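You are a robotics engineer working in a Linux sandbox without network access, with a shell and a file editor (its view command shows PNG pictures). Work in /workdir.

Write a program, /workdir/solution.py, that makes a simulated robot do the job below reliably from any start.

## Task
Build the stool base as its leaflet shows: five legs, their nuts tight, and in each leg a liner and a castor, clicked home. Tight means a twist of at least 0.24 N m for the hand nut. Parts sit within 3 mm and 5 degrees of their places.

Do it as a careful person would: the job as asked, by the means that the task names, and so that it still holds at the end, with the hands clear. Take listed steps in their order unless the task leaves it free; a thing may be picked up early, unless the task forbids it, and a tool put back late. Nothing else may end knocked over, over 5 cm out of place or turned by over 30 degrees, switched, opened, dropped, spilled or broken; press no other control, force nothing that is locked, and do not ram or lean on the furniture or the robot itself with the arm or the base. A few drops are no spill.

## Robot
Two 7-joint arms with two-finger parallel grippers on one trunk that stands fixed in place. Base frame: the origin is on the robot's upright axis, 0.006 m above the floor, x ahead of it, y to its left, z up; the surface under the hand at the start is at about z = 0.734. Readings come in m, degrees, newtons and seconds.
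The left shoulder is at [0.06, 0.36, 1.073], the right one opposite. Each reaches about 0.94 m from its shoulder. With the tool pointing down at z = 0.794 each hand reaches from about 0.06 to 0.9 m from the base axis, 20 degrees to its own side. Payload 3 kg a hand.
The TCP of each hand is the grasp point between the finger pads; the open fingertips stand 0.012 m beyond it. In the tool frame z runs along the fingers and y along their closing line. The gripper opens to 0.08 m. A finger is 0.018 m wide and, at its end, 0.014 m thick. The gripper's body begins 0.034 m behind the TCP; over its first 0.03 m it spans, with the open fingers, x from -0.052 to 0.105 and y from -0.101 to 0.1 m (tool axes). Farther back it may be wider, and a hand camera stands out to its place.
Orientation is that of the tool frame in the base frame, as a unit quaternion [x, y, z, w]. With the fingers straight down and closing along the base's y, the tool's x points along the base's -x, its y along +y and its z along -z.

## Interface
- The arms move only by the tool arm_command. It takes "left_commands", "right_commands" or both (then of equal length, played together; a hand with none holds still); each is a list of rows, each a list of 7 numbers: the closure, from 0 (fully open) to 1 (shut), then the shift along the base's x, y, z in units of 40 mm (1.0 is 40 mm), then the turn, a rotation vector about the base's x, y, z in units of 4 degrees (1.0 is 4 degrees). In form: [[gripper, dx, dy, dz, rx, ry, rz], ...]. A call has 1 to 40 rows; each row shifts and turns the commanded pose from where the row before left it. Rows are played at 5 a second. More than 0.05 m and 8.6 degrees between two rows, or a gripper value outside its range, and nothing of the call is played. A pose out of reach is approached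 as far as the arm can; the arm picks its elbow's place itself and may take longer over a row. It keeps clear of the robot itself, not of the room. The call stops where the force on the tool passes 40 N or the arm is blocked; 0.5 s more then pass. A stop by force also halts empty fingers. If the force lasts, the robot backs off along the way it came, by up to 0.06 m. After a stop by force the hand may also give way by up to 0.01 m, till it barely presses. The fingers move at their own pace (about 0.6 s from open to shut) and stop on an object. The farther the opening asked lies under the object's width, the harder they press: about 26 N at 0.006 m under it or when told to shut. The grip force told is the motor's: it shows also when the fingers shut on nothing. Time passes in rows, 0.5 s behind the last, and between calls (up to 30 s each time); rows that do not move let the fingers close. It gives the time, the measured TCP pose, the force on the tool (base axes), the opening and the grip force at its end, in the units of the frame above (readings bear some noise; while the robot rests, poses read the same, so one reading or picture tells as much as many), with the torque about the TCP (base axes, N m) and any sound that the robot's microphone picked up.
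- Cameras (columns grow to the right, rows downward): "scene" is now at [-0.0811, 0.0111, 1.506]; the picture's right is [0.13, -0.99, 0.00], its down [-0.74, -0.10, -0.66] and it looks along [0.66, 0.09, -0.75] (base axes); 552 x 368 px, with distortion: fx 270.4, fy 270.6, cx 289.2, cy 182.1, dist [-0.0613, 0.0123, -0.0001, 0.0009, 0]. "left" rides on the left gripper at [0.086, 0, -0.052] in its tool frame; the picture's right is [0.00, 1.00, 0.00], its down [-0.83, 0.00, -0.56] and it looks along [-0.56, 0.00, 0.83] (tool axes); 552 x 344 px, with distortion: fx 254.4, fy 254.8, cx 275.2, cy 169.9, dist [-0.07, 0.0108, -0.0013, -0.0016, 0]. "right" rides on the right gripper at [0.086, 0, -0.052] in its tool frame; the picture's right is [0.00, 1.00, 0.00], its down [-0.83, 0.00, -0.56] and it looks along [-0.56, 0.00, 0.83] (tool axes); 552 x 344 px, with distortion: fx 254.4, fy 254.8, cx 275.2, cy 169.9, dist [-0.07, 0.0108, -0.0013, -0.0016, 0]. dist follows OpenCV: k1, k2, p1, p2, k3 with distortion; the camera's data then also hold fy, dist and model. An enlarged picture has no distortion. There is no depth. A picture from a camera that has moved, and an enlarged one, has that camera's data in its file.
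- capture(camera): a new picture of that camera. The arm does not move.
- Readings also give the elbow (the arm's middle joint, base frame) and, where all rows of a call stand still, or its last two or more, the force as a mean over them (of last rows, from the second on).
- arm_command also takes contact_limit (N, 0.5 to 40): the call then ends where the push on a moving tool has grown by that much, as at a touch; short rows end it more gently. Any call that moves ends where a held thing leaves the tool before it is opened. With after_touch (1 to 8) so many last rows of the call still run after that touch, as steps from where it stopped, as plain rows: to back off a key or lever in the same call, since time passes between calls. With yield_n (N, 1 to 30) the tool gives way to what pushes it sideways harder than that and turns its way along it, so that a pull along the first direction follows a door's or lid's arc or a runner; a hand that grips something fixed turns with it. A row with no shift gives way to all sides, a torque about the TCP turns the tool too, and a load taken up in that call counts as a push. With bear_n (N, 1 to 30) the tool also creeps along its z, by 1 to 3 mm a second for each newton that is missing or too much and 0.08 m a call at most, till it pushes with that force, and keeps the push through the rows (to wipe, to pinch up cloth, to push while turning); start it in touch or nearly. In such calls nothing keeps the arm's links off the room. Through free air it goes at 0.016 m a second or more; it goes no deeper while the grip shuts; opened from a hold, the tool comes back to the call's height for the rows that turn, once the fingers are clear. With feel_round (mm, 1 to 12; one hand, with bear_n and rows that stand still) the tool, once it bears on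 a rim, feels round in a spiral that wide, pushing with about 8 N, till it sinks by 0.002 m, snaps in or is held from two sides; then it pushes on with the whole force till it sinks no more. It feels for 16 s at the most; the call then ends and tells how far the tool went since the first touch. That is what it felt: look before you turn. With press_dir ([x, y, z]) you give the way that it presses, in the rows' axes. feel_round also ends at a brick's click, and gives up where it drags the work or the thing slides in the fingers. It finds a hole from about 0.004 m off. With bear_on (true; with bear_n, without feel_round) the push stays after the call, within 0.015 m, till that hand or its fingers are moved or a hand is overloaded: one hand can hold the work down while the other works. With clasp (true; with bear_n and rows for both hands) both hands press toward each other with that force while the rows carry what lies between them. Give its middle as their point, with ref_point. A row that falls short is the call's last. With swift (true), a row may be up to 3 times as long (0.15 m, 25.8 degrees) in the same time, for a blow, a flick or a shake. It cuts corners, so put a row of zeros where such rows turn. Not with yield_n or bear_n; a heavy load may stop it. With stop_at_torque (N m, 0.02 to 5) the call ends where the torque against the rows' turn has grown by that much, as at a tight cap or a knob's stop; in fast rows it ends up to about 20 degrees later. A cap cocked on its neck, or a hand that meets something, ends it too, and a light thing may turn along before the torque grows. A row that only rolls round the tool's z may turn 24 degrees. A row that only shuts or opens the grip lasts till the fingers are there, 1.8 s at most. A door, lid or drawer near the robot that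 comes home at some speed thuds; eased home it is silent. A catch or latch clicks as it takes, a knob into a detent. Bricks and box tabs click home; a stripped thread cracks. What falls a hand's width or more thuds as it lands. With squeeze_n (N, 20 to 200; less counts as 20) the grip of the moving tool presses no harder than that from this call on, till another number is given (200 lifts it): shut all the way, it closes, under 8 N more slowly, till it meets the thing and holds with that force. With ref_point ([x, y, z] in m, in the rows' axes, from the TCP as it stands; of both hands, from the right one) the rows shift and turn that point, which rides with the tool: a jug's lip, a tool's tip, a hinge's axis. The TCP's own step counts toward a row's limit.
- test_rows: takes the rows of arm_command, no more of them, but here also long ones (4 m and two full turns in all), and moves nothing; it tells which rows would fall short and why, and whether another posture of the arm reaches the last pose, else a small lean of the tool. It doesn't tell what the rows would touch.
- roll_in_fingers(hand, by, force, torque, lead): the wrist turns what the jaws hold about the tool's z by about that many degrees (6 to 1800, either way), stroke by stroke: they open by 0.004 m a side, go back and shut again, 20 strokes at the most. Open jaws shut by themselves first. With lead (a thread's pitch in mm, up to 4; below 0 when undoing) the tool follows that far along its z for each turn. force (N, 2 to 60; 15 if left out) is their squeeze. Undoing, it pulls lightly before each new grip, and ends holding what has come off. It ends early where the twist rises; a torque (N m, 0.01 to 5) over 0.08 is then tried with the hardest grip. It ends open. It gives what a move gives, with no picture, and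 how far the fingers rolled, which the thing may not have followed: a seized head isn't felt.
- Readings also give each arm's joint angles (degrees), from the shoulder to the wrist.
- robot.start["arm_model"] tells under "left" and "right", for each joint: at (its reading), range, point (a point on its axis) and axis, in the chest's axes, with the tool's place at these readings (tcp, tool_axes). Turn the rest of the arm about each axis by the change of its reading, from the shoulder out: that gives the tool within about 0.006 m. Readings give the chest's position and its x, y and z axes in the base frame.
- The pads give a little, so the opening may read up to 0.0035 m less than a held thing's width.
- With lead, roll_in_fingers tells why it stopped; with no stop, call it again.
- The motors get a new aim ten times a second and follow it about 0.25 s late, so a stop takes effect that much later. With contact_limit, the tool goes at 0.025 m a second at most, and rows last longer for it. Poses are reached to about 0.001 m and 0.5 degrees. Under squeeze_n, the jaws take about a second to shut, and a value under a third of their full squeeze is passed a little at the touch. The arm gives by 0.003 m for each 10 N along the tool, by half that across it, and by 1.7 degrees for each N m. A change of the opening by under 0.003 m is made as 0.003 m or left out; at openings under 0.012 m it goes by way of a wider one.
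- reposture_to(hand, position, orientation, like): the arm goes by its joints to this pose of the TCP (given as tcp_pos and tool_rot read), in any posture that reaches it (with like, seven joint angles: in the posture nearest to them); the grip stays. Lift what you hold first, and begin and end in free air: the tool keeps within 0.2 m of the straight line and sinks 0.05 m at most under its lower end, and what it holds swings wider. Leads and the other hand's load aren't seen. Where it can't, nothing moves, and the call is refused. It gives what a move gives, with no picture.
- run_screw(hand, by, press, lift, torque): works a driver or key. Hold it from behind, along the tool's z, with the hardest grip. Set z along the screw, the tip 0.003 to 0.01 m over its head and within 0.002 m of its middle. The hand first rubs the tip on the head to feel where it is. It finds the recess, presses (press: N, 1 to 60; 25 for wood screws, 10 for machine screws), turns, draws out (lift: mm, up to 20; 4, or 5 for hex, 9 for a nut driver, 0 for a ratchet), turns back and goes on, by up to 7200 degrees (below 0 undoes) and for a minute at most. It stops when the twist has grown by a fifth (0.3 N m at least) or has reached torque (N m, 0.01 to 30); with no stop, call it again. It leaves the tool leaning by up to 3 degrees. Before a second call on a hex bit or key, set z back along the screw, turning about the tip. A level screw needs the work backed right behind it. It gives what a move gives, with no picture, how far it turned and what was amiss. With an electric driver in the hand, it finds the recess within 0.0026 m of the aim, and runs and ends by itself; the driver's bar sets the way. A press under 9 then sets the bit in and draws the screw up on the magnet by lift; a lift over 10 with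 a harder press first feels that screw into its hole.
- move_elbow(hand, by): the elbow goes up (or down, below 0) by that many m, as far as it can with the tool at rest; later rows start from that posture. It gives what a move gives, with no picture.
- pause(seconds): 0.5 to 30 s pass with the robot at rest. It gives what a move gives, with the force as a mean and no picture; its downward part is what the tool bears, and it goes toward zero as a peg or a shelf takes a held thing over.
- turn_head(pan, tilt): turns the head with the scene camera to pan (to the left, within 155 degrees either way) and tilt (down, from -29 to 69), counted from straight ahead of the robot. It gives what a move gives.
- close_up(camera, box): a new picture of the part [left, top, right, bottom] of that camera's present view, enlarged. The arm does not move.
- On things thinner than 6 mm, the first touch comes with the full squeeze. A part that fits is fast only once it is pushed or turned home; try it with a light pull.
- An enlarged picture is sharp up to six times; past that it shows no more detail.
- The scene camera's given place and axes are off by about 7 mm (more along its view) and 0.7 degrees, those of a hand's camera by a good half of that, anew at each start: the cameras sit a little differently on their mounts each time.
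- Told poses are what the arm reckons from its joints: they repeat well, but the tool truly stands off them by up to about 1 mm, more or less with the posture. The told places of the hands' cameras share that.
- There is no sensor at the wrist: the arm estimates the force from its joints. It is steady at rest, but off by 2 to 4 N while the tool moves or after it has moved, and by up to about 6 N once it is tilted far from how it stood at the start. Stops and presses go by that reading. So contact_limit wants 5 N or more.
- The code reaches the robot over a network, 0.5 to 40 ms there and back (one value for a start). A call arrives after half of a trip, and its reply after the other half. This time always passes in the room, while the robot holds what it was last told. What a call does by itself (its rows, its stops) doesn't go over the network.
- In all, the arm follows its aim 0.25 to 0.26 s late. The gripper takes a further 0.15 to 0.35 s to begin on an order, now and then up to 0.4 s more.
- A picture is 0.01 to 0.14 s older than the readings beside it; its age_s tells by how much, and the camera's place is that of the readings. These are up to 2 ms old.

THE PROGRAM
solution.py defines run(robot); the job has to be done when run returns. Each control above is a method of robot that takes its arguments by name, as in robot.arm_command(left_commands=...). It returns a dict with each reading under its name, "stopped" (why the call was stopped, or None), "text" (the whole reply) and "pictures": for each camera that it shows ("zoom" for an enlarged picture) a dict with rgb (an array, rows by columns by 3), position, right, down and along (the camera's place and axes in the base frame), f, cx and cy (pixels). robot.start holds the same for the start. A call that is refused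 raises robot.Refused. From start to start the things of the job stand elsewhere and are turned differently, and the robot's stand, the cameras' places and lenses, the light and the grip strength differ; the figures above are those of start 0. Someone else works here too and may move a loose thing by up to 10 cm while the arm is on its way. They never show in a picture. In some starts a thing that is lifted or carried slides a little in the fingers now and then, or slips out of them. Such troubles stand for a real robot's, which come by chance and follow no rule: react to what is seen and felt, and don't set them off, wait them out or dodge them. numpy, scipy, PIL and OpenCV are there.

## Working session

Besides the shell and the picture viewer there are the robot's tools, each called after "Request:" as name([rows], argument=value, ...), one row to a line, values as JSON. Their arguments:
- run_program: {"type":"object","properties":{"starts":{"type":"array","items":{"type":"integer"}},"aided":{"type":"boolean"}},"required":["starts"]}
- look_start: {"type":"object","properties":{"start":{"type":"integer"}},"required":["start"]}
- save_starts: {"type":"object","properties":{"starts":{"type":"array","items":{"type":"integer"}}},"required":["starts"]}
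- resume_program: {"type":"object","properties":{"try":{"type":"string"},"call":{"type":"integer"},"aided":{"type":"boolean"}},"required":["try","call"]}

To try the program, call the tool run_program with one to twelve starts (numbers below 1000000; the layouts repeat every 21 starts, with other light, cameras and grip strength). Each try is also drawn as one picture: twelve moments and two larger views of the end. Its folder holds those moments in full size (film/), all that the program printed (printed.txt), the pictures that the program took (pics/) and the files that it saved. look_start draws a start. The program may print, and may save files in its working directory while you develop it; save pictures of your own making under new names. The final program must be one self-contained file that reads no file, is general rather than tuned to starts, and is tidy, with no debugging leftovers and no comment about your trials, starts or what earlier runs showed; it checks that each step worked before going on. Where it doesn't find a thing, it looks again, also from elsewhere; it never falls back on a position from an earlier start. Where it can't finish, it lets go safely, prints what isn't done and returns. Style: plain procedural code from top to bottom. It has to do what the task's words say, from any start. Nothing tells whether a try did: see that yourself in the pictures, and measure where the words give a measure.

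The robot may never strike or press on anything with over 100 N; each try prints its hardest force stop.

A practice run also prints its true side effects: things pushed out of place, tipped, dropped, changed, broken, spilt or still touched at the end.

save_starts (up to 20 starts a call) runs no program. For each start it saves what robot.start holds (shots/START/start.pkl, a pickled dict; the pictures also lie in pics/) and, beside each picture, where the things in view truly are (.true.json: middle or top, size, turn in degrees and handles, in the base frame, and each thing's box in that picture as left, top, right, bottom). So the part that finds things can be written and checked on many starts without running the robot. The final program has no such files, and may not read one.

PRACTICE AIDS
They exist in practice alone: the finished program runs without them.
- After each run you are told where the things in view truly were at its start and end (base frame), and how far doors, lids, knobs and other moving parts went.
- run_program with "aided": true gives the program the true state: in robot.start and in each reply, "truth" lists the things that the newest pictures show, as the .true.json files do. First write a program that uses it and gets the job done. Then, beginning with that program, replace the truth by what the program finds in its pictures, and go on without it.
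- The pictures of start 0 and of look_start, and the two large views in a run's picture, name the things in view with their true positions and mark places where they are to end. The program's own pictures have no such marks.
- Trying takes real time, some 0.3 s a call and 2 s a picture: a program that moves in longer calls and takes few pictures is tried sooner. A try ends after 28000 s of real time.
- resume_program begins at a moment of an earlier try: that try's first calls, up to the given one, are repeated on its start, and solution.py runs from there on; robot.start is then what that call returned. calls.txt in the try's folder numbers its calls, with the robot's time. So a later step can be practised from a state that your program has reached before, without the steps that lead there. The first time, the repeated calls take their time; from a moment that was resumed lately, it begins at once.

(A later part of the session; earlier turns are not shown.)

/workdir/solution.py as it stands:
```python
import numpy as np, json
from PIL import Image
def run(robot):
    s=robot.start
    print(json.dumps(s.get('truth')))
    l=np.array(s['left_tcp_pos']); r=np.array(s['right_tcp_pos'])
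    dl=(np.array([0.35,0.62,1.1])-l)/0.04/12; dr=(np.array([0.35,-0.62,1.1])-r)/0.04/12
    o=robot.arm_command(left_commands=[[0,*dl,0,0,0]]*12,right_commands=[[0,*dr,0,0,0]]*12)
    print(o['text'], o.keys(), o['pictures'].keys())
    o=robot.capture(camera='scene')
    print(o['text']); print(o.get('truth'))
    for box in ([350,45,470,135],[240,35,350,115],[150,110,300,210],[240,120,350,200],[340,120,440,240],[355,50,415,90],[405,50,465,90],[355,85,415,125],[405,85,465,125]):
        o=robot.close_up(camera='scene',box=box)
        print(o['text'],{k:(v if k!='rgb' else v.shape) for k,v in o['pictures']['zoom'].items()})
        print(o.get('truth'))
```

View /workdir/pics/all.png

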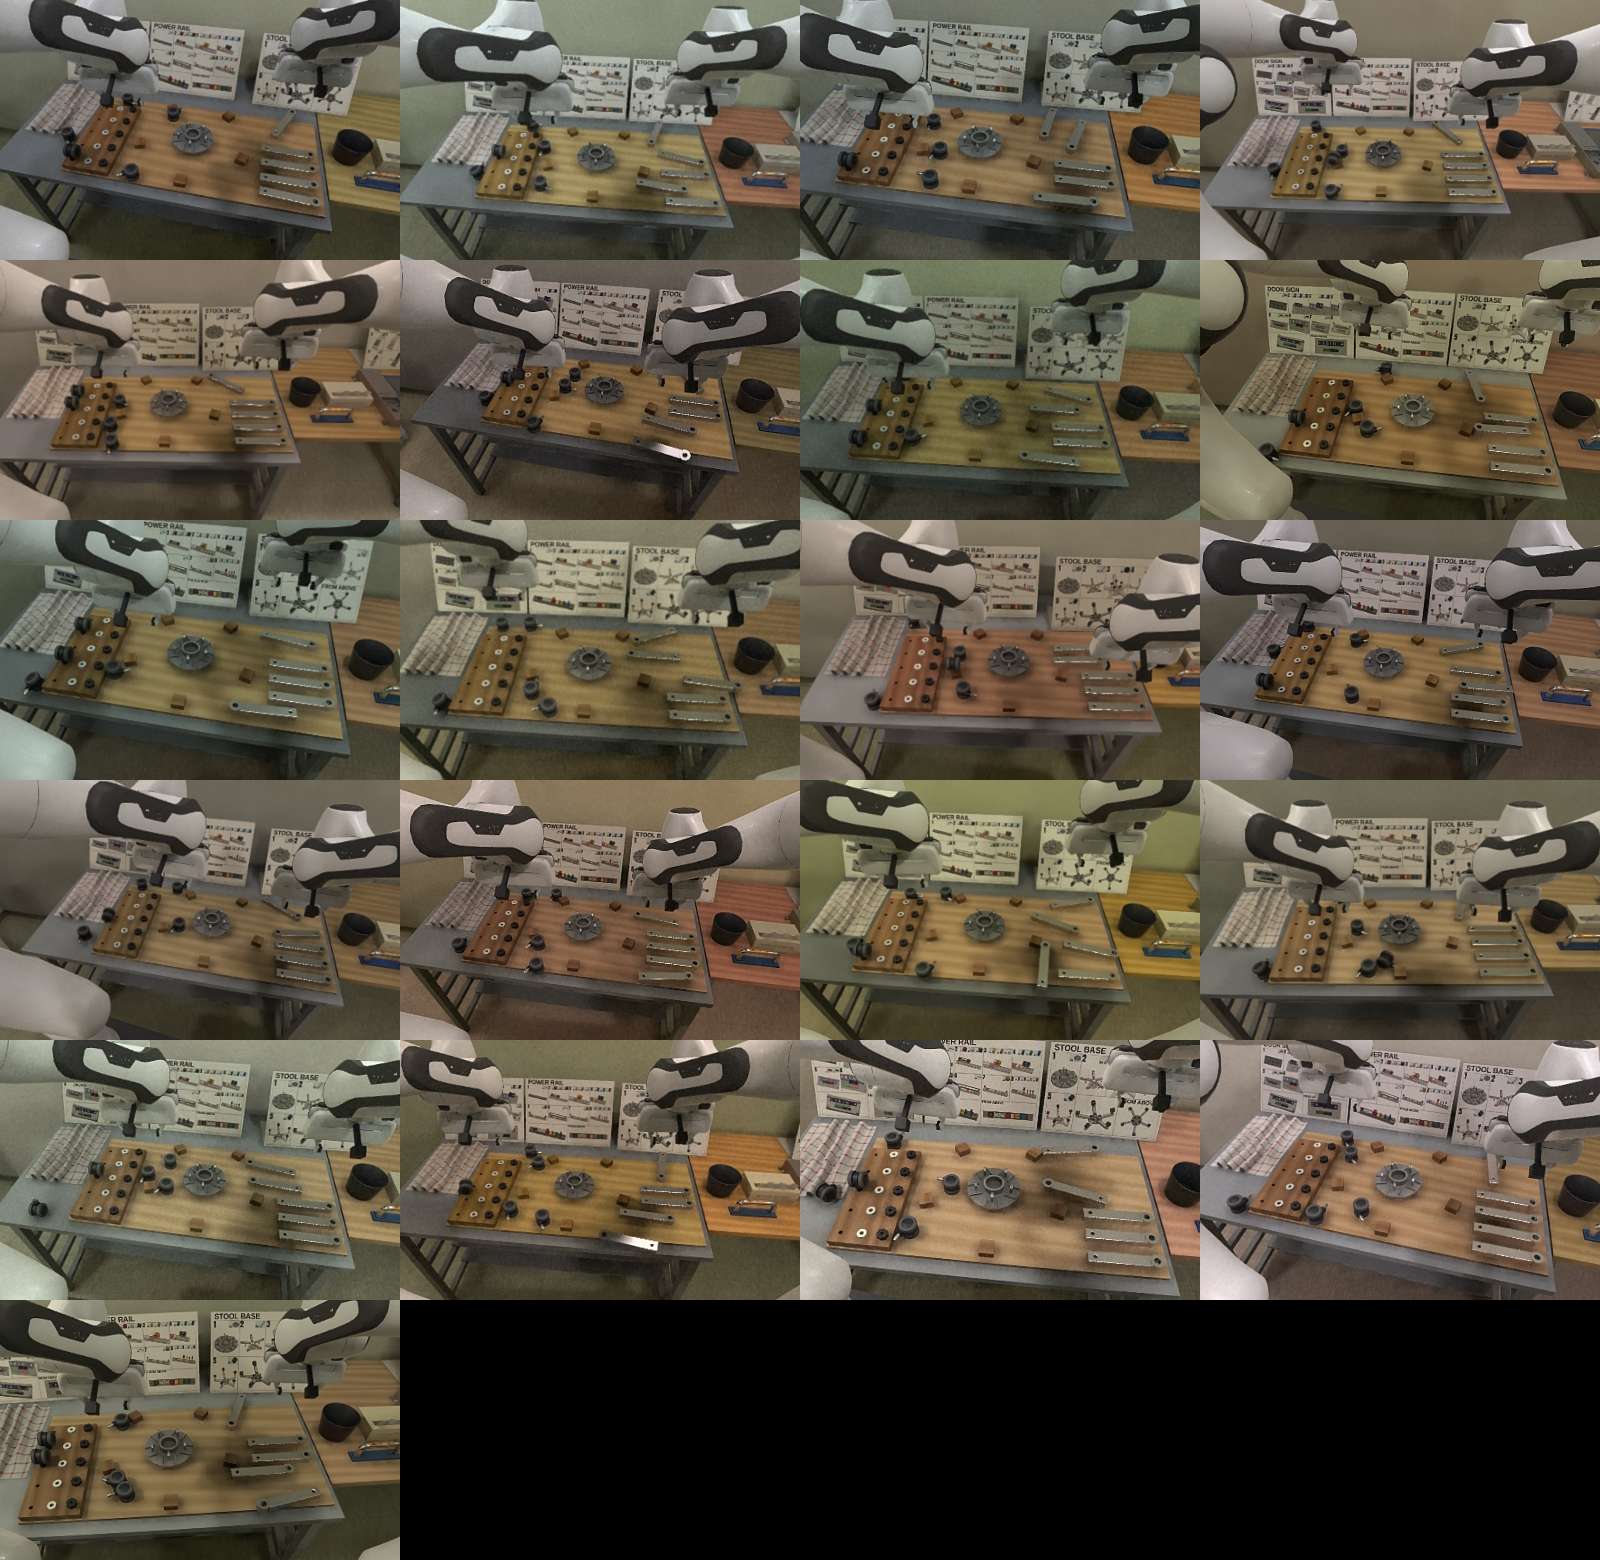

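```bash
cd /workdir; ls -R runs/004_start0; cut -c1-400 runs/004_start0/printed.txt | head -60; cat runs/004_start0/calls.txt | cut -c1-200
```

```text
runs/004_start0:
calls.txt
film
film.png
pics
printed.txt
solution.py

runs/004_start0/film:
00_0s.png
01_0s.png
02_0s.png
03_4s.png
04_4s.png
05_4s.png
06_4s.png
07_4s.png
08_4s.png
09_4s.png
10_4s.png
11_4s.png

runs/004_start0/pics:
000_left.json
000_left.png
000_right.json
000_right.png
000_scene.json
000_scene.png
002_scene.json
002_scene.png
003_zoom.json
003_zoom.png
004_zoom.json
004_zoom.png
005_zoom.json
005_zoom.png
006_zoom.json
006_zoom.png
007_zoom.json
007_zoom.png
008_zoom.json
008_zoom.png
009_zoom.json
009_zoom.png
010_zoom.json
010_zoom.png
011_zoom.json
011_zoom.png
[{"name": "stool leg", "centre": [0.446, -0.246, 0.758], "size": [0.197, 0.036, 0.024], "yaw": -98.0, "tilt": 0, "foot_top_z": [0.746, 0.77]}, {"name": "socket liner", "centre": [0.495, 0.451, 0.766], "size": [0.026, 0.026, 0.024], "yaw": -94.0, "tilt": 0, "foot_top_z": [0.754, 0.778]}, {"name": "stool leg", "centre": [0.51, -0.251, 0.758], "size": [0.197, 0.036, 0.024], "yaw": -94.0, "tilt": 0, "
t: 3.7
left_tcp_pos: [0.35, 0.6195, 1.0992]
left_tool_rot: [-0.001, 1.0, -0.002, -0.001]
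left_ft_force: [-0.5, -2.1, -0.6]
left_moment: [0.15, -0.19, -0.02]
left_opening: 0.0799
left_grip_force: 0.1
left_joint angles: [-14.6, -32.1, -24.2, 143.1, -13.5, 67.5, -30.0]
left_elbow: [-0.0491, 0.366, 1.3809]
right_tcp_pos: [0.351, -0.6199, 1.1002]
right_tool_rot: [0.0, 1.0, 0.0, 0.0]
right_ft_force: [0.9, -0.1, 1.7]
right_moment: [0.15, 0.08, 0.1]
right_opening: 0.0799
right_grip_force: 0.1
right_joint angles: [-14.5, -32.1, -24.1, 143.0, -13.6, 67.4, -30.0]
right_elbow: [-0.049, -0.3671, 1.3811]
left joints allow a turn about the tool's z of: [220.0, -220.0]
right joints allow a turn about the tool's z of: [220.0, -220.0]
chest position: [-0.0, 0.0, 1.0731]
chest axes: [[1.0, 0.0, 0.0], [0.0, 1.0, 0.0], [0.0, 0.0, 1.0]]
head pan, tilt: [7.6, 48.6] dict_keys(['stopped', 'text', 't', 'left_tcp_pos', 'left_tool_rot', 'left_ft_force', 'left_moment', 'left_opening', 'left_grip_force', 'left_joint angles', 'left_elbow', 'right_tcp_pos', 'right_tool_rot', 'right_ft_force', 'right_moment', 'right_opening', 'right_grip_force', 'right_joint angles', 'right_elbow', "left joints allow a turn about the tool's z of", "right jo
taken
[{'name': 'stool leg', 'centre': [0.446, -0.246, 0.758], 'size': [0.197, 0.036, 0.024], 'yaw': -98.0, 'tilt': 0, 'foot_top_z': [0.746, 0.77]}, {'name': 'socket liner', 'centre': [0.495, 0.451, 0.766], 'size': [0.026, 0.026, 0.024], 'yaw': -94.0, 'tilt': 0, 'foot_top_z': [0.754, 0.778]}, {'name': 'stool leg', 'centre': [0.51, -0.251, 0.758], 'size': [0.197, 0.036, 0.024], 'yaw': -94.0, 'tilt': 0, '
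3.91 times; it has an f, cx and cy of its own {'position': array([-0.0811,  0.0111,  1.506 ]), 'right': array([ 0.1328, -0.9911,  0.    ]), 'down': array([-0.7433, -0.0996, -0.6615]), 'along': array([ 0.6556,  0.0878, -0.7499]), 'f': 1058.3, 'cx': -211.1, 'cy': 557.3, 'age_s': 0.117, 'rgb': (372, 552, 3)}
[{'name': 'stool leg', 'centre': [0.446, -0.246, 0.758], 'size': [0.197, 0.036, 0.024], 'yaw': -98.0, 'tilt': 0, 'foot_top_z': [0.746, 0.77]}, {'name': 'socket liner', 'centre': [0.495, 0.451, 0.766], 'size': [0.026, 0.026, 0.024], 'yaw': -94.0, 'tilt': 0, 'foot_top_z': [0.754, 0.778]}, {'name': 'stool leg', 'centre': [0.51, -0.251, 0.758], 'size': [0.197, 0.036, 0.024], 'yaw': -94.0, 'tilt': 0, '
4.50 times; it has an f, cx and cy of its own {'position': array([-0.0811,  0.0111,  1.506 ]), 'right': array([ 0.1328, -0.9911,  0.    ]), 'down': array([-0.7433, -0.0996, -0.6615]), 'along': array([ 0.6556,  0.0878, -0.7499]), 'f': 1217.6, 'cx': 249.7, 'cy': 675.3, 'age_s': 0.091, 'rgb': (372, 552, 3)}
[{'name': 'stool leg', 'centre': [0.446, -0.246, 0.758], 'size': [0.197, 0.036, 0.024], 'yaw': -98.0, 'tilt': 0, 'foot_top_z': [0.746, 0.77]}, {'name': 'socket liner', 'centre': [0.495, 0.451, 0.766], 'size': [0.026, 0.026, 0.024], 'yaw': -94.0, 'tilt': 0, 'foot_top_z': [0.754, 0.778]}, {'name': 'stool leg', 'centre': [0.51, -0.251, 0.758], 'size': [0.197, 0.036, 0.024], 'yaw': -94.0, 'tilt': 0, '
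3.61 times; it has an f, cx and cy of its own {'position': array([-0.0811,  0.0111,  1.506 ]), 'right': array([ 0.1328, -0.9911,  0.    ]), 'down': array([-0.7433, -0.0996, -0.6615]), 'along': array([ 0.6556,  0.0878, -0.7499]), 'f': 975.0, 'cx': 513.0, 'cy': 267.6, 'age_s': 0.088, 'rgb': (372, 552, 3)}
[{'name': 'stool leg', 'centre': [0.446, -0.246, 0.758], 'size': [0.197, 0.036, 0.024], 'yaw': -98.0, 'tilt': 0, 'foot_top_z': [0.746, 0.77]}, {'name': 'socket liner', 'centre': [0.495, 0.451, 0.766], 'size': [0.026, 0.026, 0.024], 'yaw': -94.0, 'tilt': 0, 'foot_top_z': [0.754, 0.778]}, {'name': 'stool leg', 'centre': [0.51, -0.251, 0.758], 'size': [0.197, 0.036, 0.024], 'yaw': -94.0, 'tilt': 0, '
4.63 times; it has an f, cx and cy of its own {'position': array([-0.0811,  0.0111,  1.506 ]), 'right': array([ 0.1328, -0.9911,  0.    ]), 'down': array([-0.7433, -0.0996, -0.6615]), 'along': array([ 0.6556,  0.0878, -0.7499]), 'f': 1252.2, 'cx': 249.0, 'cy': 289.1, 'age_s': 0.094, 'rgb': (372, 552, 3)}
[{'name': 'stool leg', 'centre': [0.446, -0.246, 0.758], 'size': [0.197, 0.036, 0.024], 'yaw': -98.0, 'tilt': 0, 'foot_top_z': [0.746, 0.77]}, {'name': 'socket liner', 'centre': [0.495, 0.451, 0.766], 'size': [0.026, 0.026, 0.024], 'yaw': -94.0, 'tilt': 0, 'foot_top_z': [0.754, 0.778]}, {'name': 'stool leg', 'centre': [0.51, -0.251, 0.758], 'size': [0.197, 0.036, 0.024], 'yaw': -94.0, 'tilt': 0, '
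3.04 times; it has an f, cx and cy of its own {'position': array([-0.0811,  0.0111,  1.506 ]), 'right': array([ 0.1328, -0.9911,  0.    ]), 'down': array([-0.7433, -0.0996, -0.6615]), 'along': array([ 0.6556,  0.0878, -0.7499]), 'f': 822.1, 'cx': -35.2, 'cy': 192.5, 'age_s': 0.091, 'rgb': (372, 552, 3)}
[{'name': 'stool leg', 'centre': [0.446, -0.246, 0.758], 'size': [0.197, 0.036, 0.024], 'yaw': -98.0, 'tilt': 0, 'foot_top_z': [0.746, 0.77]}, {'name': 'socket liner', 'centre': [0.495, 0.451, 0.766], 'size': [0.026, 0.026, 0.024], 'yaw': -94.0, 'tilt': 0, 'foot_top_z': [0.754, 0.778]}, {'name': 'stool leg', 'centre': [0.51, -0.251, 0.758], 'size': [0.197, 0.036, 0.024], 'yaw': -94.0, 'tilt': 0, '
8.77 times; it has an f, cx and cy of its own {'position': array([-0.0811,  0.0111,  1.506 ]), 'right': array([ 0.1328, -0.9911,  0.    ]), 'down': array([-0.7433, -0.0996, -0.6615]), 'along': array([ 0.6557,  0.0878, -0.7499]), 'f': 2372.2, 'cx': -581.0, 'cy': 1188.1, 'age_s': 0.098, 'rgb': (372, 552, 3)}
[{'name': 'stool leg', 'centre': [0.446, -0.246, 0.758], 'size': [0.197, 0.036, 0.024], 'yaw': -98.0, 'tilt': 0, 'foot_top_z': [0.746, 0.77]}, {'name': 'socket liner', 'centre': [0.495, 0.451, 0.766], 'size': [0.026, 0.026, 0.024], 'yaw': -94.0, 'tilt': 0, 'foot_top_z': [0.754, 0.778]}, {'name': 'stool leg', 'centre': [0.51, -0.251, 0.758], 'size': [0.197, 0.036, 0.024], 'yaw': -94.0, 'tilt': 0, '
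8.56 times; it has an f, cx and cy of its own {'position': array([-0.0811,  0.0111,  1.506 ]), 'right': array([ 0.1328, -0.9911,  0.    ]), 'down': array([-0.7433, -0.0996, -0.6615]), 'along': array([ 0.6557,  0.0878, -0.7499]), 'f': 2315.0, 'cx': -1007.8, 'cy': 1173.0, 'age_s': 0.105, 'rgb': (372, 552, 3)}
[{'name': 'stool leg', 'centre': [0.446, -0.246, 0.758], 'size': [0.197, 0.036, 0.024], 'yaw': -98.0, 'tilt': 0, 'foot_top_z': [0.746, 0.77]}, {'name': 'socket liner', 'centre': [0.495, 0.451, 0.766], 'size': [0.026, 0.026, 0.024], 'yaw': -94.0, 'tilt': 0, 'foot_top_z': [0.754, 0.778]}, {'name': 'stool leg', 'centre': [0.51, -0.251, 0.758], 'size': [0.197, 0.036, 0.024], 'yaw': -94.0, 'tilt': 0, '
8.89 times; it has an f, cx and cy of its own {'position': array([-0.0811,  0.0111,  1.506 ]), 'right': array([ 0.1328, -0.9911,  0.    ]), 'down': array([-0.7433, -0.0996, -0.6615]), 'along': array([ 0.6556,  0.0878, -0.7499]), 'f': 2403.6, 'cx': -587.9, 'cy': 881.1, 'age_s': 0.102, 'rgb': (372, 552, 3)}
[{'name': 'stool leg', 'centre': [0.446, -0.246, 0.758], 'size': [0.197, 0.036, 0.024], 'yaw': -98.0, 'tilt': 0, 'foot_top_z': [0.746, 0.77]}, {'name': 'socket liner', 'centre': [0.495, 0.451, 0.766], 'size': [0.026, 0.026, 0.024], 'yaw': -94.0, 'tilt': 0, 'foot_top_z': [0.754, 0.778]}, {'name': 'stool leg', 'centre': [0.51, -0.251, 0.758], 'size': [0.197, 0.036, 0.024], 'yaw': -94.0, 'tilt': 0, '
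8.63 times; it has an f, cx and cy of its own {'position': array([-0.0811,  0.0111,  1.506 ]), 'right': array([ 0.1328, -0.9911,  0.    ]), 'down': array([-0.7433, -0.0996, -0.6615]), 'along': array([ 0.6556,  0.0878, -0.7499]), 'f': 2334.8, 'cx': -1012.5, 'cy': 867.5, 'age_s': 0.099, 'rgb': (372, 552, 3)}
[{'name': 'stool leg', 'centre': [0.446, -0.246, 0.758], 'size': [0.197, 0.036, 0.024], 'yaw': -98.0, 'tilt': 0, 'foot_top_z': [0.746, 0.77]}, {'name': 'socket liner', 'centre': [0.495, 0.451, 0.766], 'size': [0.026, 0.026, 0.024], 'yaw': -94.0, 'tilt': 0, 'foot_top_z': [0.754, 0.778]}, {'name': 'stool leg', 'centre': [0.51, -0.251, 0.758], 'size': [0.197, 0.036, 0.024], 'yaw': -94.0, 'tilt': 0, '
1 3.7 s arm_command
2 3.7 s capture
3 3.8 s close_up
4 3.8 s close_up
5 3.8 s close_up
6 3.9 s close_up
7 3.9 s close_up
8 3.9 s close_up
9 4.0 s close_up
10 4.0 s close_up
11 4.0 s close_up
```

```bash
cd /workdir; cat > mont.py <<'E'
import sys
from PIL import Image, ImageDraw
# usage: mont.py out cols scale files...
out,cols,sc=sys.argv[1],int(sys.argv[2]),float(sys.argv[3]); fs=sys.argv[4:]
ims=[Image.open(f).convert('RGB') for f in fs]
ims=[m.resize((int(m.width*sc),int(m.height*sc)),Image.LANCZOS) for m in ims]
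w=max(m.width for m in ims);h=max(m.height for m in ims)
W=Image.new('RGB',(w*cols,h*((len(ims)+cols-1)//cols)))
for i,m in enumerate(ims):
    ImageDraw.Draw(m).text((3,3),fs[i].split('/')[-1],fill=(255,255,0))
    W.paste(m,(w*(i%cols),h*(i//cols)))
W.save(out)
E
P=runs/004_start0/pics; python3 mont.py pics/a.png 2 1.3 $P/003_zoom.png $P/008_zoom.png $P/009_zoom.png $P/010_zoom.png $P/011_zoom.png;  python3 mont.py pics/b.png 2 1.3 $P/002_scene.png $P/005_zoom.png $P/006_zoom.png $P/007_zoom.png
```

```text
(no output)
```

View /workdir/pics/a.png

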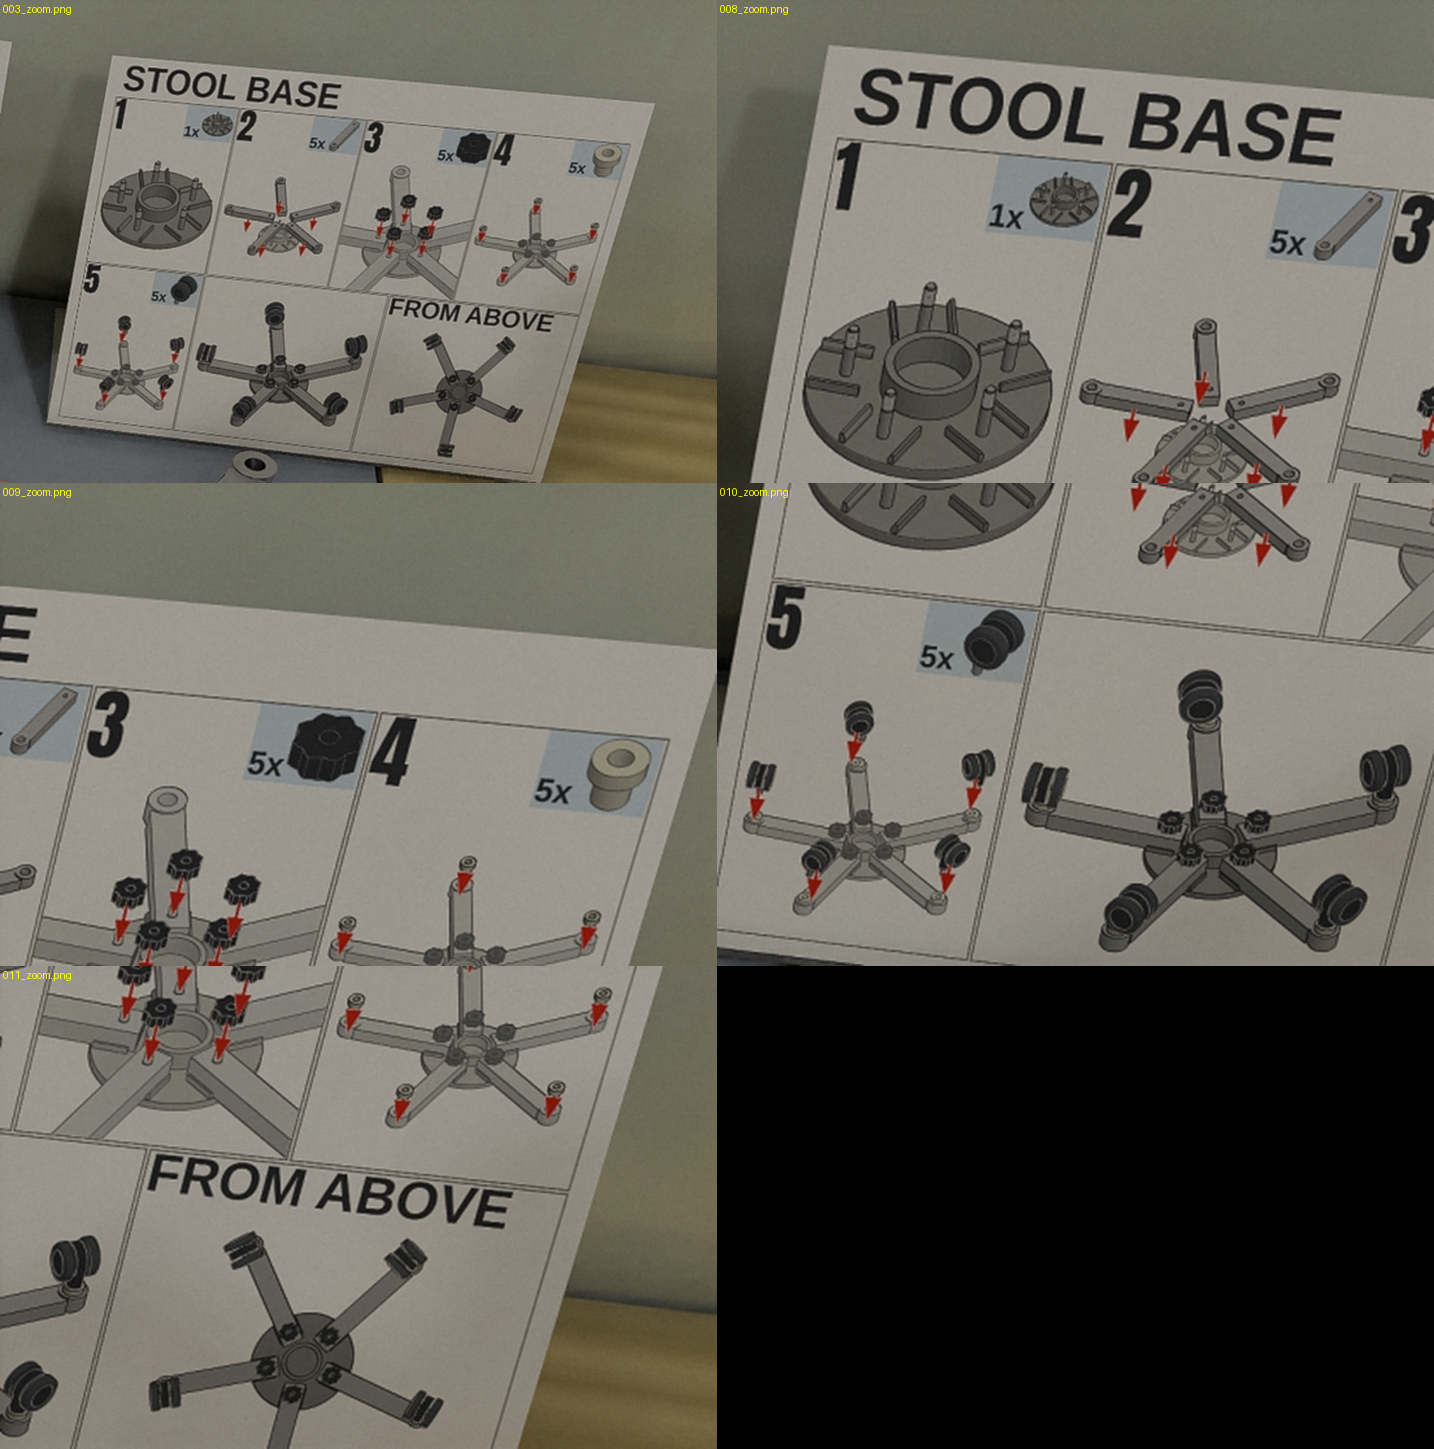

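View /workdir/pics/b.png

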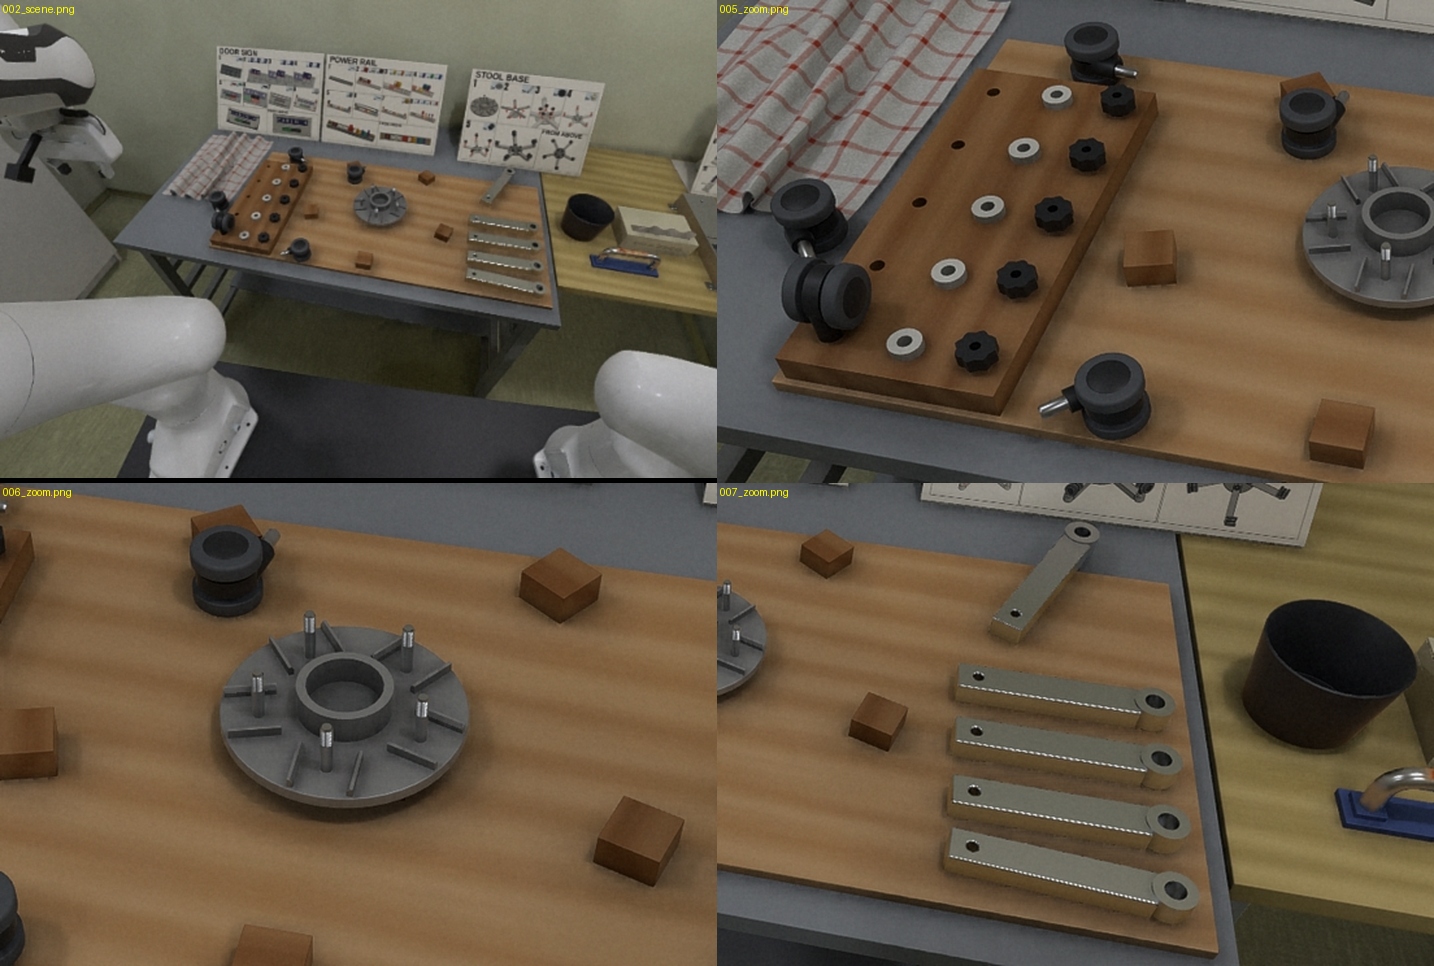

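```bash
mkdir -p /workdir/dev; cd /workdir; cat > dev/lib0.py <<'E'
import numpy as np, json, pickle, time
from scipy.spatial.transform import Rotation as Rot
S={}
LOG=[]
def note(o):
    for k,v in o.items():
        if k not in('pictures',): S[k]=v
    return o
def pose(h): return np.array(S[h+'_tcp_pos'],float), Rot.from_quat(S[h+'_tool_rot']).as_matrix()
DOWN=np.diag([-1.,1,-1])
def Rz(d): return Rot.from_euler('z',d,degrees=True).as_matrix()
def Ry(d): return Rot.from_euler('y',d,degrees=True).as_matrix()
def ori(yaw,tilt=0): return Rz(yaw)@Ry(tilt)@DOWN
G={'left':0,'right':0}
def rows_to(h,p,R,step=0.04,ang=7):
    p0,R0=pose(h)
    if R is None: R=R0
    d=np.array(p)-p0; rv=np.degrees(Rot.from_matrix(R@R0.T).as_rotvec())
    n=int(max(1,np.ceil(np.linalg.norm(d)/step),np.ceil(np.linalg.norm(rv)/ang)))
    return [[G[h],*(d/n/0.04),*(rv/n/4)]]*n
def cmd(robot,h,rows,**k):
    return note(robot.arm_command(**{h+'_commands':[[float(x) for x in r] for r in rows]},**k))
def move(robot,h,p,R=None,step=0.04,ang=7,**k):
    rows=rows_to(h,p,R,step,ang)
    for i in range(0,len(rows),40):
        o=cmd(robot,h,rows[i:i+40],**k)
        if o['stopped']: print('STOP',o['stopped']); break
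    return o
def grip(robot,h,w,**k):
    G[h]=1-w/0.08
    return cmd(robot,h,[[G[h],0,0,0,0,0,0]],**k)
def show(h,tag=''):
    p,R=pose(h)
    print(tag,'t',S['t'],'p',p.round(4),'rv',np.degrees(Rot.from_matrix(R@DOWN.T).as_rotvec()).round(2),'F',S[h+'_ft_force'],'M',S[h+'_moment'],'open',S[h+'_opening'],'gf',S[h+'_grip_force'],'stop',S['stopped'],extra(S['text']))
def extra(t):
    return [l for l in t.split('\n') if not l.startswith(('left_','right_','t:','chest','head pan','left joints','right joints'))]
def snap(robot,c,box=None,tag=''):
    o=robot.capture(camera=c) if box is None else robot.close_up(camera=c,box=[int(b) for b in box])
    pic=dict(o['pictures'][c if box is None else 'zoom'])
    pic['cam']=c; pic['tag']=tag; pic['truth']=o.get('truth')
    if c!='scene': pic['tcp']=pose(c); pic['opening']=S[c+'_opening']; pic['q']=S[c+'_joint angles']
    LOG.append(pic)
    return pic
def save():
    pickle.dump(LOG,open('log.pkl','wb'))
CAM=np.array([0.086,0,-0.052]); ALONG=np.array([-0.5633,0,0.8263])
def view_pose(target,dist,yaw,tilt):
    R=ori(yaw,tilt)
    return np.array(target)-R@(CAM+ALONG*dist),R
E
cat > dev/e1.py <<'E'
def run(robot):
    note(robot.start)
    t0=time.time()
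    o=move(robot,'right',[0.45,-0.45,1.1],ori(0)); print(o.keys(), o['pictures'].keys())
    hub=[0.665,0.07,0.77]
    for yaw,tilt,d in [(0,34,0.35),(0,34,0.2),(0,0,0.22),(-90,0,0.22),(-90,34,0.22),(-170,20,0.22),(-60,10,0.22),(60,10,0.22)]:
        p,R=view_pose(hub,d,yaw,tilt)
        move(robot,'left',p,R); show('left',str(p.round(4))); print(S['left_joint angles'],time.time()-t0)
        snap(robot,'left',tag='hub'); snap(robot,'left',[116,70,436,270],tag='hub')
    o=robot.capture(camera='left'); print(o.keys())
    for k in range(3):
        cmd(robot,'left',[[0,0,0,0,0,0,0]]); show('left','still')
    for k in range(6):
        cmd(robot,'left',[[0,0.0005/0.04,0,0,0,0,0]]); show('left','x+0.5')
    for k in range(6):
        cmd(robot,'left',[[0,-0.0005/0.04,0,0,0,0,0]]); show('left','x-0.5')
    for tgt in ([0.463,0.295,0.768],[0.5,0.45,0.78]):
      for yaw,tilt,d in [(0,34,0.22),(0,-15,0.22),(-90,-15,0.22),(70,-15,0.22)]:
        p,R=view_pose(tgt,d,yaw,tilt)
        move(robot,'left',p,R); show('left',str(p.round(4))); print(S['left_joint angles'],time.time()-t0)
        snap(robot,'left',tag='rack'); snap(robot,'left',[156,95,396,245],tag='rack')
    move(robot,'left',[0.45,0.45,1.1],ori(0))
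    for yaw,tilt,d in [(0,34,0.35),(0,34,0.2),(0,-15,0.22),(90,0,0.22),(-90,0,0.22)]:
        p,R=view_pose([0.58,-0.256,0.76],d,yaw,tilt)
        move(robot,'right',p,R); show('right',str(p.round(4))); print(S['right_joint angles'],time.time()-t0)
        snap(robot,'right',tag='leg'); snap(robot,'right',[116,70,436,270],tag='leg')
    save()
E
cat dev/lib0.py dev/e1.py > solution.py
```

```text
(no output)
```

Request:
run_program(starts=[0], aided=true)

```text
start 0: the program ran to its end; ended at 84 s after 81 calls; force stops 0; side effects: none; picture: runs/005_start0/film.png
truly, at the start (base frame, m): stool leg middle [0.446, -0.246, 0.758], turned -98.0 degrees; socket liner middle [0.495, 0.451, 0.766], turned -94.0 degrees; stool leg middle [0.51, -0.251, 0.758], turned -94.0 degrees; socket liner middle [0.57, 0.445, 0.766], turned -94.0 degrees; stool leg middle [0.58, -0.256, 0.758], turned -94.0 degrees; socket liner middle [0.646, 0.439, 0.766], turned -94.0 degrees; stool leg middle [0.65, -0.262, 0.758], turned -94.0 degrees; socket liner middle [0.722, 0.433, 0.766], turned -94.0 degrees; stool leg middle [0.819, -0.264, 0.758], turned -30.0 degrees; socket liner middle [0.798, 0.427, 0.766], turned -94.0 degrees; hand nut middle [0.49, 0.392, 0.778], turned -94.0 degrees; new castor middle [0.514, 0.513, 0.787], turned -94.0 degrees; hand nut middle [0.566, 0.386, 0.778], turned -94.0 degrees; new castor middle [0.463, 0.295, 0.768], turned 98.0 degrees; hand nut middle [0.642, 0.38, 0.778], turned -94.0 degrees; new castor middle [0.624, 0.587, 0.757], turned 174.0 degrees
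truly, at the end (base frame, m): stool leg middle [0.446, -0.246, 0.758], turned -98.0 degrees; socket liner middle [0.495, 0.451, 0.766], turned -94.0 degrees; stool leg middle [0.51, -0.251, 0.758], turned -94.0 degrees; socket liner middle [0.57, 0.445, 0.766], turned -94.0 degrees; stool leg middle [0.58, -0.256, 0.758], turned -94.0 degrees; socket liner middle [0.646, 0.439, 0.766], turned -94.0 degrees; stool leg middle [0.65, -0.262, 0.758], turned -94.0 degrees; socket liner middle [0.722, 0.433, 0.766], turned -94.0 degrees; stool leg middle [0.819, -0.264, 0.758], turned -30.0 degrees; socket liner middle [0.798, 0.427, 0.766], turned -94.0 degrees; hand nut middle [0.49, 0.392, 0.778], turned -94.0 degrees; new castor middle [0.514, 0.513, 0.787], turned -94.0 degrees; hand nut middle [0.566, 0.386, 0.778], turned -94.0 degrees; new castor middle [0.463, 0.295, 0.768], turned 98.0 degrees; hand nut middle [0.642, 0.38, 0.778], turned -94.0 degrees; new castor middle [0.624, 0.587, 0.757], turned 174.0 degrees
.1 stop None []
[131.7, 47.1, -97.0, 167.6, 85.2, 37.5, -41.1] 30.577001094818115
[0.463  0.3652 0.8835] t 45.0 p [0.4628 0.3641 0.8831] rv [-11.62 -11.88 -89.93] F [0.9, -1.8, -1.4] M [0.13, -0.01, -0.13] open 0.0799 gf 0.1 stop None []
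[91.7, 22.9, -92.6, 150.6, 56.5, 47.2, -137.5] 33.14384078979492
[0.439  0.229  0.8835] t 50.2 p [0.4401 0.2284 0.8831] rv [  9.3  -13.22  70.02] F [-0.2, -0.2, 1.5] M [-0.17, -0.18, -0.1] open 0.0799 gf 0.0 stop None []
[121.7, 63.0, -87.0, 149.8, 65.0, 55.3, 52.2] 36.72020173072815
[0.5411 0.45   0.9088] t 53.5 p [0.541  0.4499 0.9084] rv [-0.35 34.19 -0.12] F [-0.7, -2.3, -1.6] M [-0.08, -0.22, 0.09] open 0.0799 gf 0.1 stop None []
[49.0, 46.2, -66.6, 109.7, 29.1, 87.7, -34.0] 39.235344886779785
[0.4298 0.45   0.8955] t 55.7 p [0.4297 0.4501 0.8961] rv [  0.34 -14.93   0.11] F [1.4, -0.5, -1.4] M [0.15, -0.09, 0.07] open 0.0799 gf 0.1 stop None []
[106.9, 23.5, -108.5, 162.3, 67.8, 23.8, -62.9] 41.2687087059021
[0.5    0.5202 0.8955] t 58.9 p [0.5008 0.5198 0.8958] rv [-11.99 -11.48 -89.69] F [0.7, -1.9, -0.4] M [-0.02, -0.33, 0.0] open 0.0799 gf 0.0 stop None []
[94.2, -13.9, -118.5, 139.0, 2.1, 41.0, -116.1] 43.73266649246216
[0.476  0.384  0.8955] t 64.1 p [0.4746 0.3841 0.896 ] rv [  9.67 -13.1   69.92] F [-0.4, -0.8, 0.4] M [-0.17, -0.11, 0.11] open 0.0799 gf 0.1 stop None []
[100.2, 44.6, -88.6, 152.4, 53.9, 37.4, 36.3] 47.272072076797485
[ 0.6205 -0.256   1.0188] t 69.6 p [ 0.6199 -0.258   1.0202] rv [ 0.12 33.83  0.  ] F [1.4, 0.2, 1.4] M [0.1, -0.03, -0.12] open 0.0799 gf 0.0 stop None []
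[6.9, 28.4, 1.9, 84.2, 4.2, 100.9, 8.4] 50.930217027664185
[ 0.6212 -0.256   0.8688] t 71.8 p [ 0.6207 -0.2553  0.8688] rv [ 0.   34.19  0.12] F [1.7, -0.1, 0.0] M [0.08, 0.1, -0.06] open 0.0799 gf 0.1 stop None []
[7.3, 38.8, 1.9, 90.4, 4.0, 84.6, 7.5] 52.87731981277466
[ 0.5098 -0.256   0.8755] t 74.0 p [ 0.5096 -0.2548  0.8747] rv [ -0.34 -15.17   0.  ] F [0.7, -1.3, 0.5] M [0.07, 0.21, 0.19] open 0.0799 gf 0.1 stop None []
[16.1, 4.9, -5.4, 153.4, -21.1, 7.4, 31.2] 54.809576749801636
[ 0.58   -0.2939  0.8898] t 77.2 p [ 0.5797 -0.2956  0.8901] rv [ 0.25  0.13 90.16] F [0.7, -0.5, 0.6] M [0.17, 0.13, -0.17] open 0.0799 gf 0.1 stop None []
[-4.3, 12.5, 11.2, 132.6, -4.0, 35.4, -80.3] 57.36747193336487
[ 0.58   -0.2181  0.8898] t 83.8 p [ 0.5789 -0.215   0.8895] rv [  0.25   0.13 -90.32] F [2.0, -0.7, -1.1] M [0.14, 0.19, 0.12] open 0.0799 gf 0.1 stop None []
[-60.8, 75.8, 87.5, 123.3, -79.4, 79.9, -208.4] 61.873350858688354
```

```bash
cd /workdir; head -36 runs/005_start0/printed.txt | cut -c1-700; ls runs/005_start0 ; ls runs/005_start0/pics | grep png | tr '\n' ' '; P=runs/005_start0/pics; python3 mont.py pics/a.png 3 1 $(ls $P/*zoom.png | head -9) $(ls $P/0[0-1][1-9]_left.png | head -3); python3 mont.py pics/b.png 3 1 $(ls $P/*zoom.png | tail -12)
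```

```text
dict_keys(['stopped', 'text', 't', 'left_tcp_pos', 'left_tool_rot', 'left_ft_force', 'left_moment', 'left_opening', 'left_grip_force', 'left_joint angles', 'left_elbow', 'right_tcp_pos', 'right_tool_rot', 'right_ft_force', 'right_moment', 'right_opening', 'right_grip_force', 'right_joint angles', 'right_elbow', "right joints allow a turn about the tool's z of", 'chest position', 'chest axes', 'head pan, tilt', 'truth', 'pictures']) dict_keys([])
[0.7055 0.07   1.0288] t 5.2 p [0.6826 0.0915 1.0311] rv [ 0.   30.13  0.  ] F [-1.3, -1.2, 0.6] M [0.03, -0.32, 0.17] open 0.0799 gf 0.2 stop None ['left hand out of reach, approached as far as the arm can: row 8 (row 8: the arm is stretched; short by 0.032 m and 4.0 degrees)']
[16.1, 60.3, 11.9, 28.7, 2.0, 119.2, 25.1] 2.745781421661377
[0.7062 0.07   0.8788] t 6.2 p [0.6864 0.0879 0.9913] rv [-0.12 31.32 -0.12] F [0.6, -2.0, -0.8] M [0.02, -0.3, 0.15] open 0.0799 gf 0.2 stop None ['left hand out of reach, approached as far as the arm can: row 2 (row 2: the arm is stretched; short by 0.039 m and 1.0 degrees)']
[16.1, 63.1, 11.7, 29.7, 2.1, 116.6, 24.6] 4.213119268417358
[0.6271 0.07   0.8998] t 8.1 p [0.6273 0.0699 0.9002] rv [-0.11 -0.11  0.23] F [0.6, 0.8, -0.3] M [-0.1, -0.25, -0.12] open 0.0799 gf 0.0 stop None []
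[14.6, 27.7, 13.5, 107.4, -8.7, 45.8, 32.8] 5.881255149841309
[0.665  0.1079 0.8998] t 11.3 p [0.6648 0.1077 0.9004] rv [ -0.    -0.13 -90.16] F [0.5, -0.6, 0.9] M [-0.01, -0.06, 0.02] open 0.0799 gf 0.0 stop None []
[-1.8, 33.0, 27.4, 102.3, -19.2, 49.2, -55.7] 8.309057712554932
[0.665  0.0289 0.8988] t 13.1 p [0.6651 0.0281 0.899 ] rv [ 26.54  26.8  -87.1 ] F [1.1, -1.9, 1.7] M [0.06, 0.11, 0.19] open 0.0799 gf 0.0 stop None []
[26.4, 51.1, 15.5, 67.4, -37.8, 88.0, -41.3] 10.257452487945557
[0.6564 0.0685 0.9049] t 16.1 p [0.6563 0.0685 0.9055] rv [  30.03    2.05 -167.21] F [0.8, -0.1, 0.8] M [-0.06, -0.14, -0.05] open 0.0799 gf 0.1 stop None []
[-2.2, 30.4, 31.0, 110.8, -49.7, 34.6, -106.9] 12.689738750457764
[0.6576 0.0828 0.9044] t 19.9 p [0.658  0.0831 0.903 ] rv [  4.81   8.77 -59.83] F [0.6, -0.9, 0.6] M [0.04, -0.09, 0.23] open 0.0799 gf 0.0 stop None []
[9.9, 35.9, 19.5, 92.8, -18.5, 62.6, -23.3] 15.516252279281616
[0.6576 0.0572 0.9044] t 24.1 p [0.6581 0.0582 0.905 ] rv [-5.53  9.01 59.71] F [0.1, -0.1, 0.1] M [-0.08, -0.21, 0.22] open 0.0799 gf 0.1 stop None []
[20.4, 32.3, 5.0, 97.9, 9.5, 51.0, 78.5] 18.625047206878662
dict_keys(['stopped', 'text', 'taken', 'truth', 'pictures'])
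still t 24.9 p [0.658  0.0581 0.9051] rv [-5.4   9.13 59.56] F [0.0, -0.2, 0.0] M [-0.12, -0.18, 0.21] open 0.0799 gf 0.1 stop None []
still t 25.6 p [0.6579 0.0581 0.905 ] rv [-5.4   9.13 59.56] F [0.1, -0.3, 0.1] M [-0.1, -0.18, 0.19] open 0.0799 gf 0.0 stop None []
still t 26.3 p [0.6579 0.058  0.9051] rv [-5.4   9.13 59.56] F [0.0, -0.4, 0.2] M [-0.1, -0.17, 0.19] open 0.0799 gf 0.2 stop None []
x+0.5 t 27.1 p [0.6579 0.0581 0.9051] rv [-5.4   9.13 59.56] F [0.1, -0.3, 0.2] M [-0.1, -0.17, 0.21] open 0.0799 gf 0.0 stop None []
x+0.5 t 27.8 p [0.6591 0.058  0.9054] rv [-5.4   9.13 59.56] F [-0.4, 0.2, 0.1] M [-0.18, -0.38, -0.04] open 0.0799 gf 0.1 stop None []
x+0.5 t 28.5 p [0.659  0.058  0.9055] rv [-5.4   9.13 59.56] F [-0.4, 0.3, 0.1] M [-0.18, -0.37, -0.04] open 0.0799 gf 0.0 stop None []
x+0.5 t 29.2 p [0.66   0.0581 0.9052] rv [-5.4   9.13 59.56] F [-0.4, -0.6, 0.3] M [0.01, -0.32, -0.03] open 0.0799 gf 0.0 stop None []
x+0.5 t 30.0 p [0.66   0.058  0.9053] rv [-5.4   9.01 59.56] F [-0.4, -0.5, 0.3] M [0.0, -0.33, -0.04] open 0.0799 gf 0.2 stop None []
x+0.5 t 30.7 p [0.6609 0.0582 0.9051] rv [-5.4   9.13 59.56] F [0.1, -0.5, 0.6] M [0.02, -0.38, 0.0] open 0.0799 gf 0.0 stop None []
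x-0.5 t 31.4 p [0.6609 0.0582 0.9052] rv [-5.4   9.13 59.56] F [-0.1, -0.5, 0.5] M [0.03, -0.42, 0.0] open 0.0799 gf 0.1 stop None []
x-0.5 t 32.1 p [0.66   0.0581 0.9052] rv [-5.4   9.13 59.56] F [0.3, -1.0, 0.1] M [0.1, -0.23, -0.16] open 0.0799 gf 0.0 stop None []
x-0.5 t 32.9 p [0.66   0.0582 0.9052] rv [-5.4   9.13 59.56] F [0.4, -1.0, 0.1] M [0.07, -0.2, -0.18] open 0.0799 gf 0.1 stop None []
x-0.5 t 33.6 p [0.6592 0.0579 0.9052] rv [-5.4   9.13 59.56] F [0.9, -1.0, 0.3] M [-0.03, -0.12, -0.23] open 0.0799 gf 0.0 stop None []
x-0.5 t 34.3 p [0.6592 0.0579 0.9051] rv [-5.4   9.13 59.56] F [0.9, -1.0, 0.2] M [-0.04, -0.13, -0.23] open 0.0799 gf 0.1 stop None []
x-0.5 t 35.0 p [0.6579 0.0578 0.905 ] rv [-5.4   9.01 59.56] F [0.5, -1.4, 0.7] M [0.05, -0.16, -0.05] open 0.0799 gf 0.1 stop None []
[0.5041 0.295  0.8968] t 37.6 p [0.5042 0.2958 0.8973] rv [-0.23 34.08 -0.23] F [0.7, -1.8, 0.7] M [0.0, -0.34, 0.25] open 0.0799 gf 0.1 stop None []
[-0.7, 17.6, 7.6, 120.8, 2.0, 75.5, 6.0] 27.77074646949768
[0.3928 0.295  0.8835] t 41.9 p [0.3932 0.2947 0.8844] rv [  0.11 -15.06   0.46] F [1.0, 0.0, -0.2] M [-0.2, -0.12, -0.06] open 0.0799 gf 0.1 stop None []
calls.txt
film
film.png
log.pkl
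pics
printed.txt
solution.py
000_left.png 000_right.png 000_scene.png 004_left.png 005_zoom.png 007_left.png 008_zoom.png 010_left.png 011_zoom.png 014_left.png 015_zoom.png 017_left.png 018_zoom.png 020_left.png 021_zoom.png 024_left.png 025_zoom.png 027_left.png 028_zoom.png 029_left.png 049_left.png 050_zoom.png 053_left.png 054_zoom.png 056_left.png 057_zoom.png 060_left.png 061_zoom.png 063_left.png 064_zoom.png 067_left.png 068_zoom.png 070_left.png 071_zoom.png 074_left.png 075_zoom.png 079_right.png 080_zoom.png 082_right.png 083_zoom.png 085_right.png 086_zoom.png 089_right.png 090_zoom.png 093_right.png 094_zoom.png 
```

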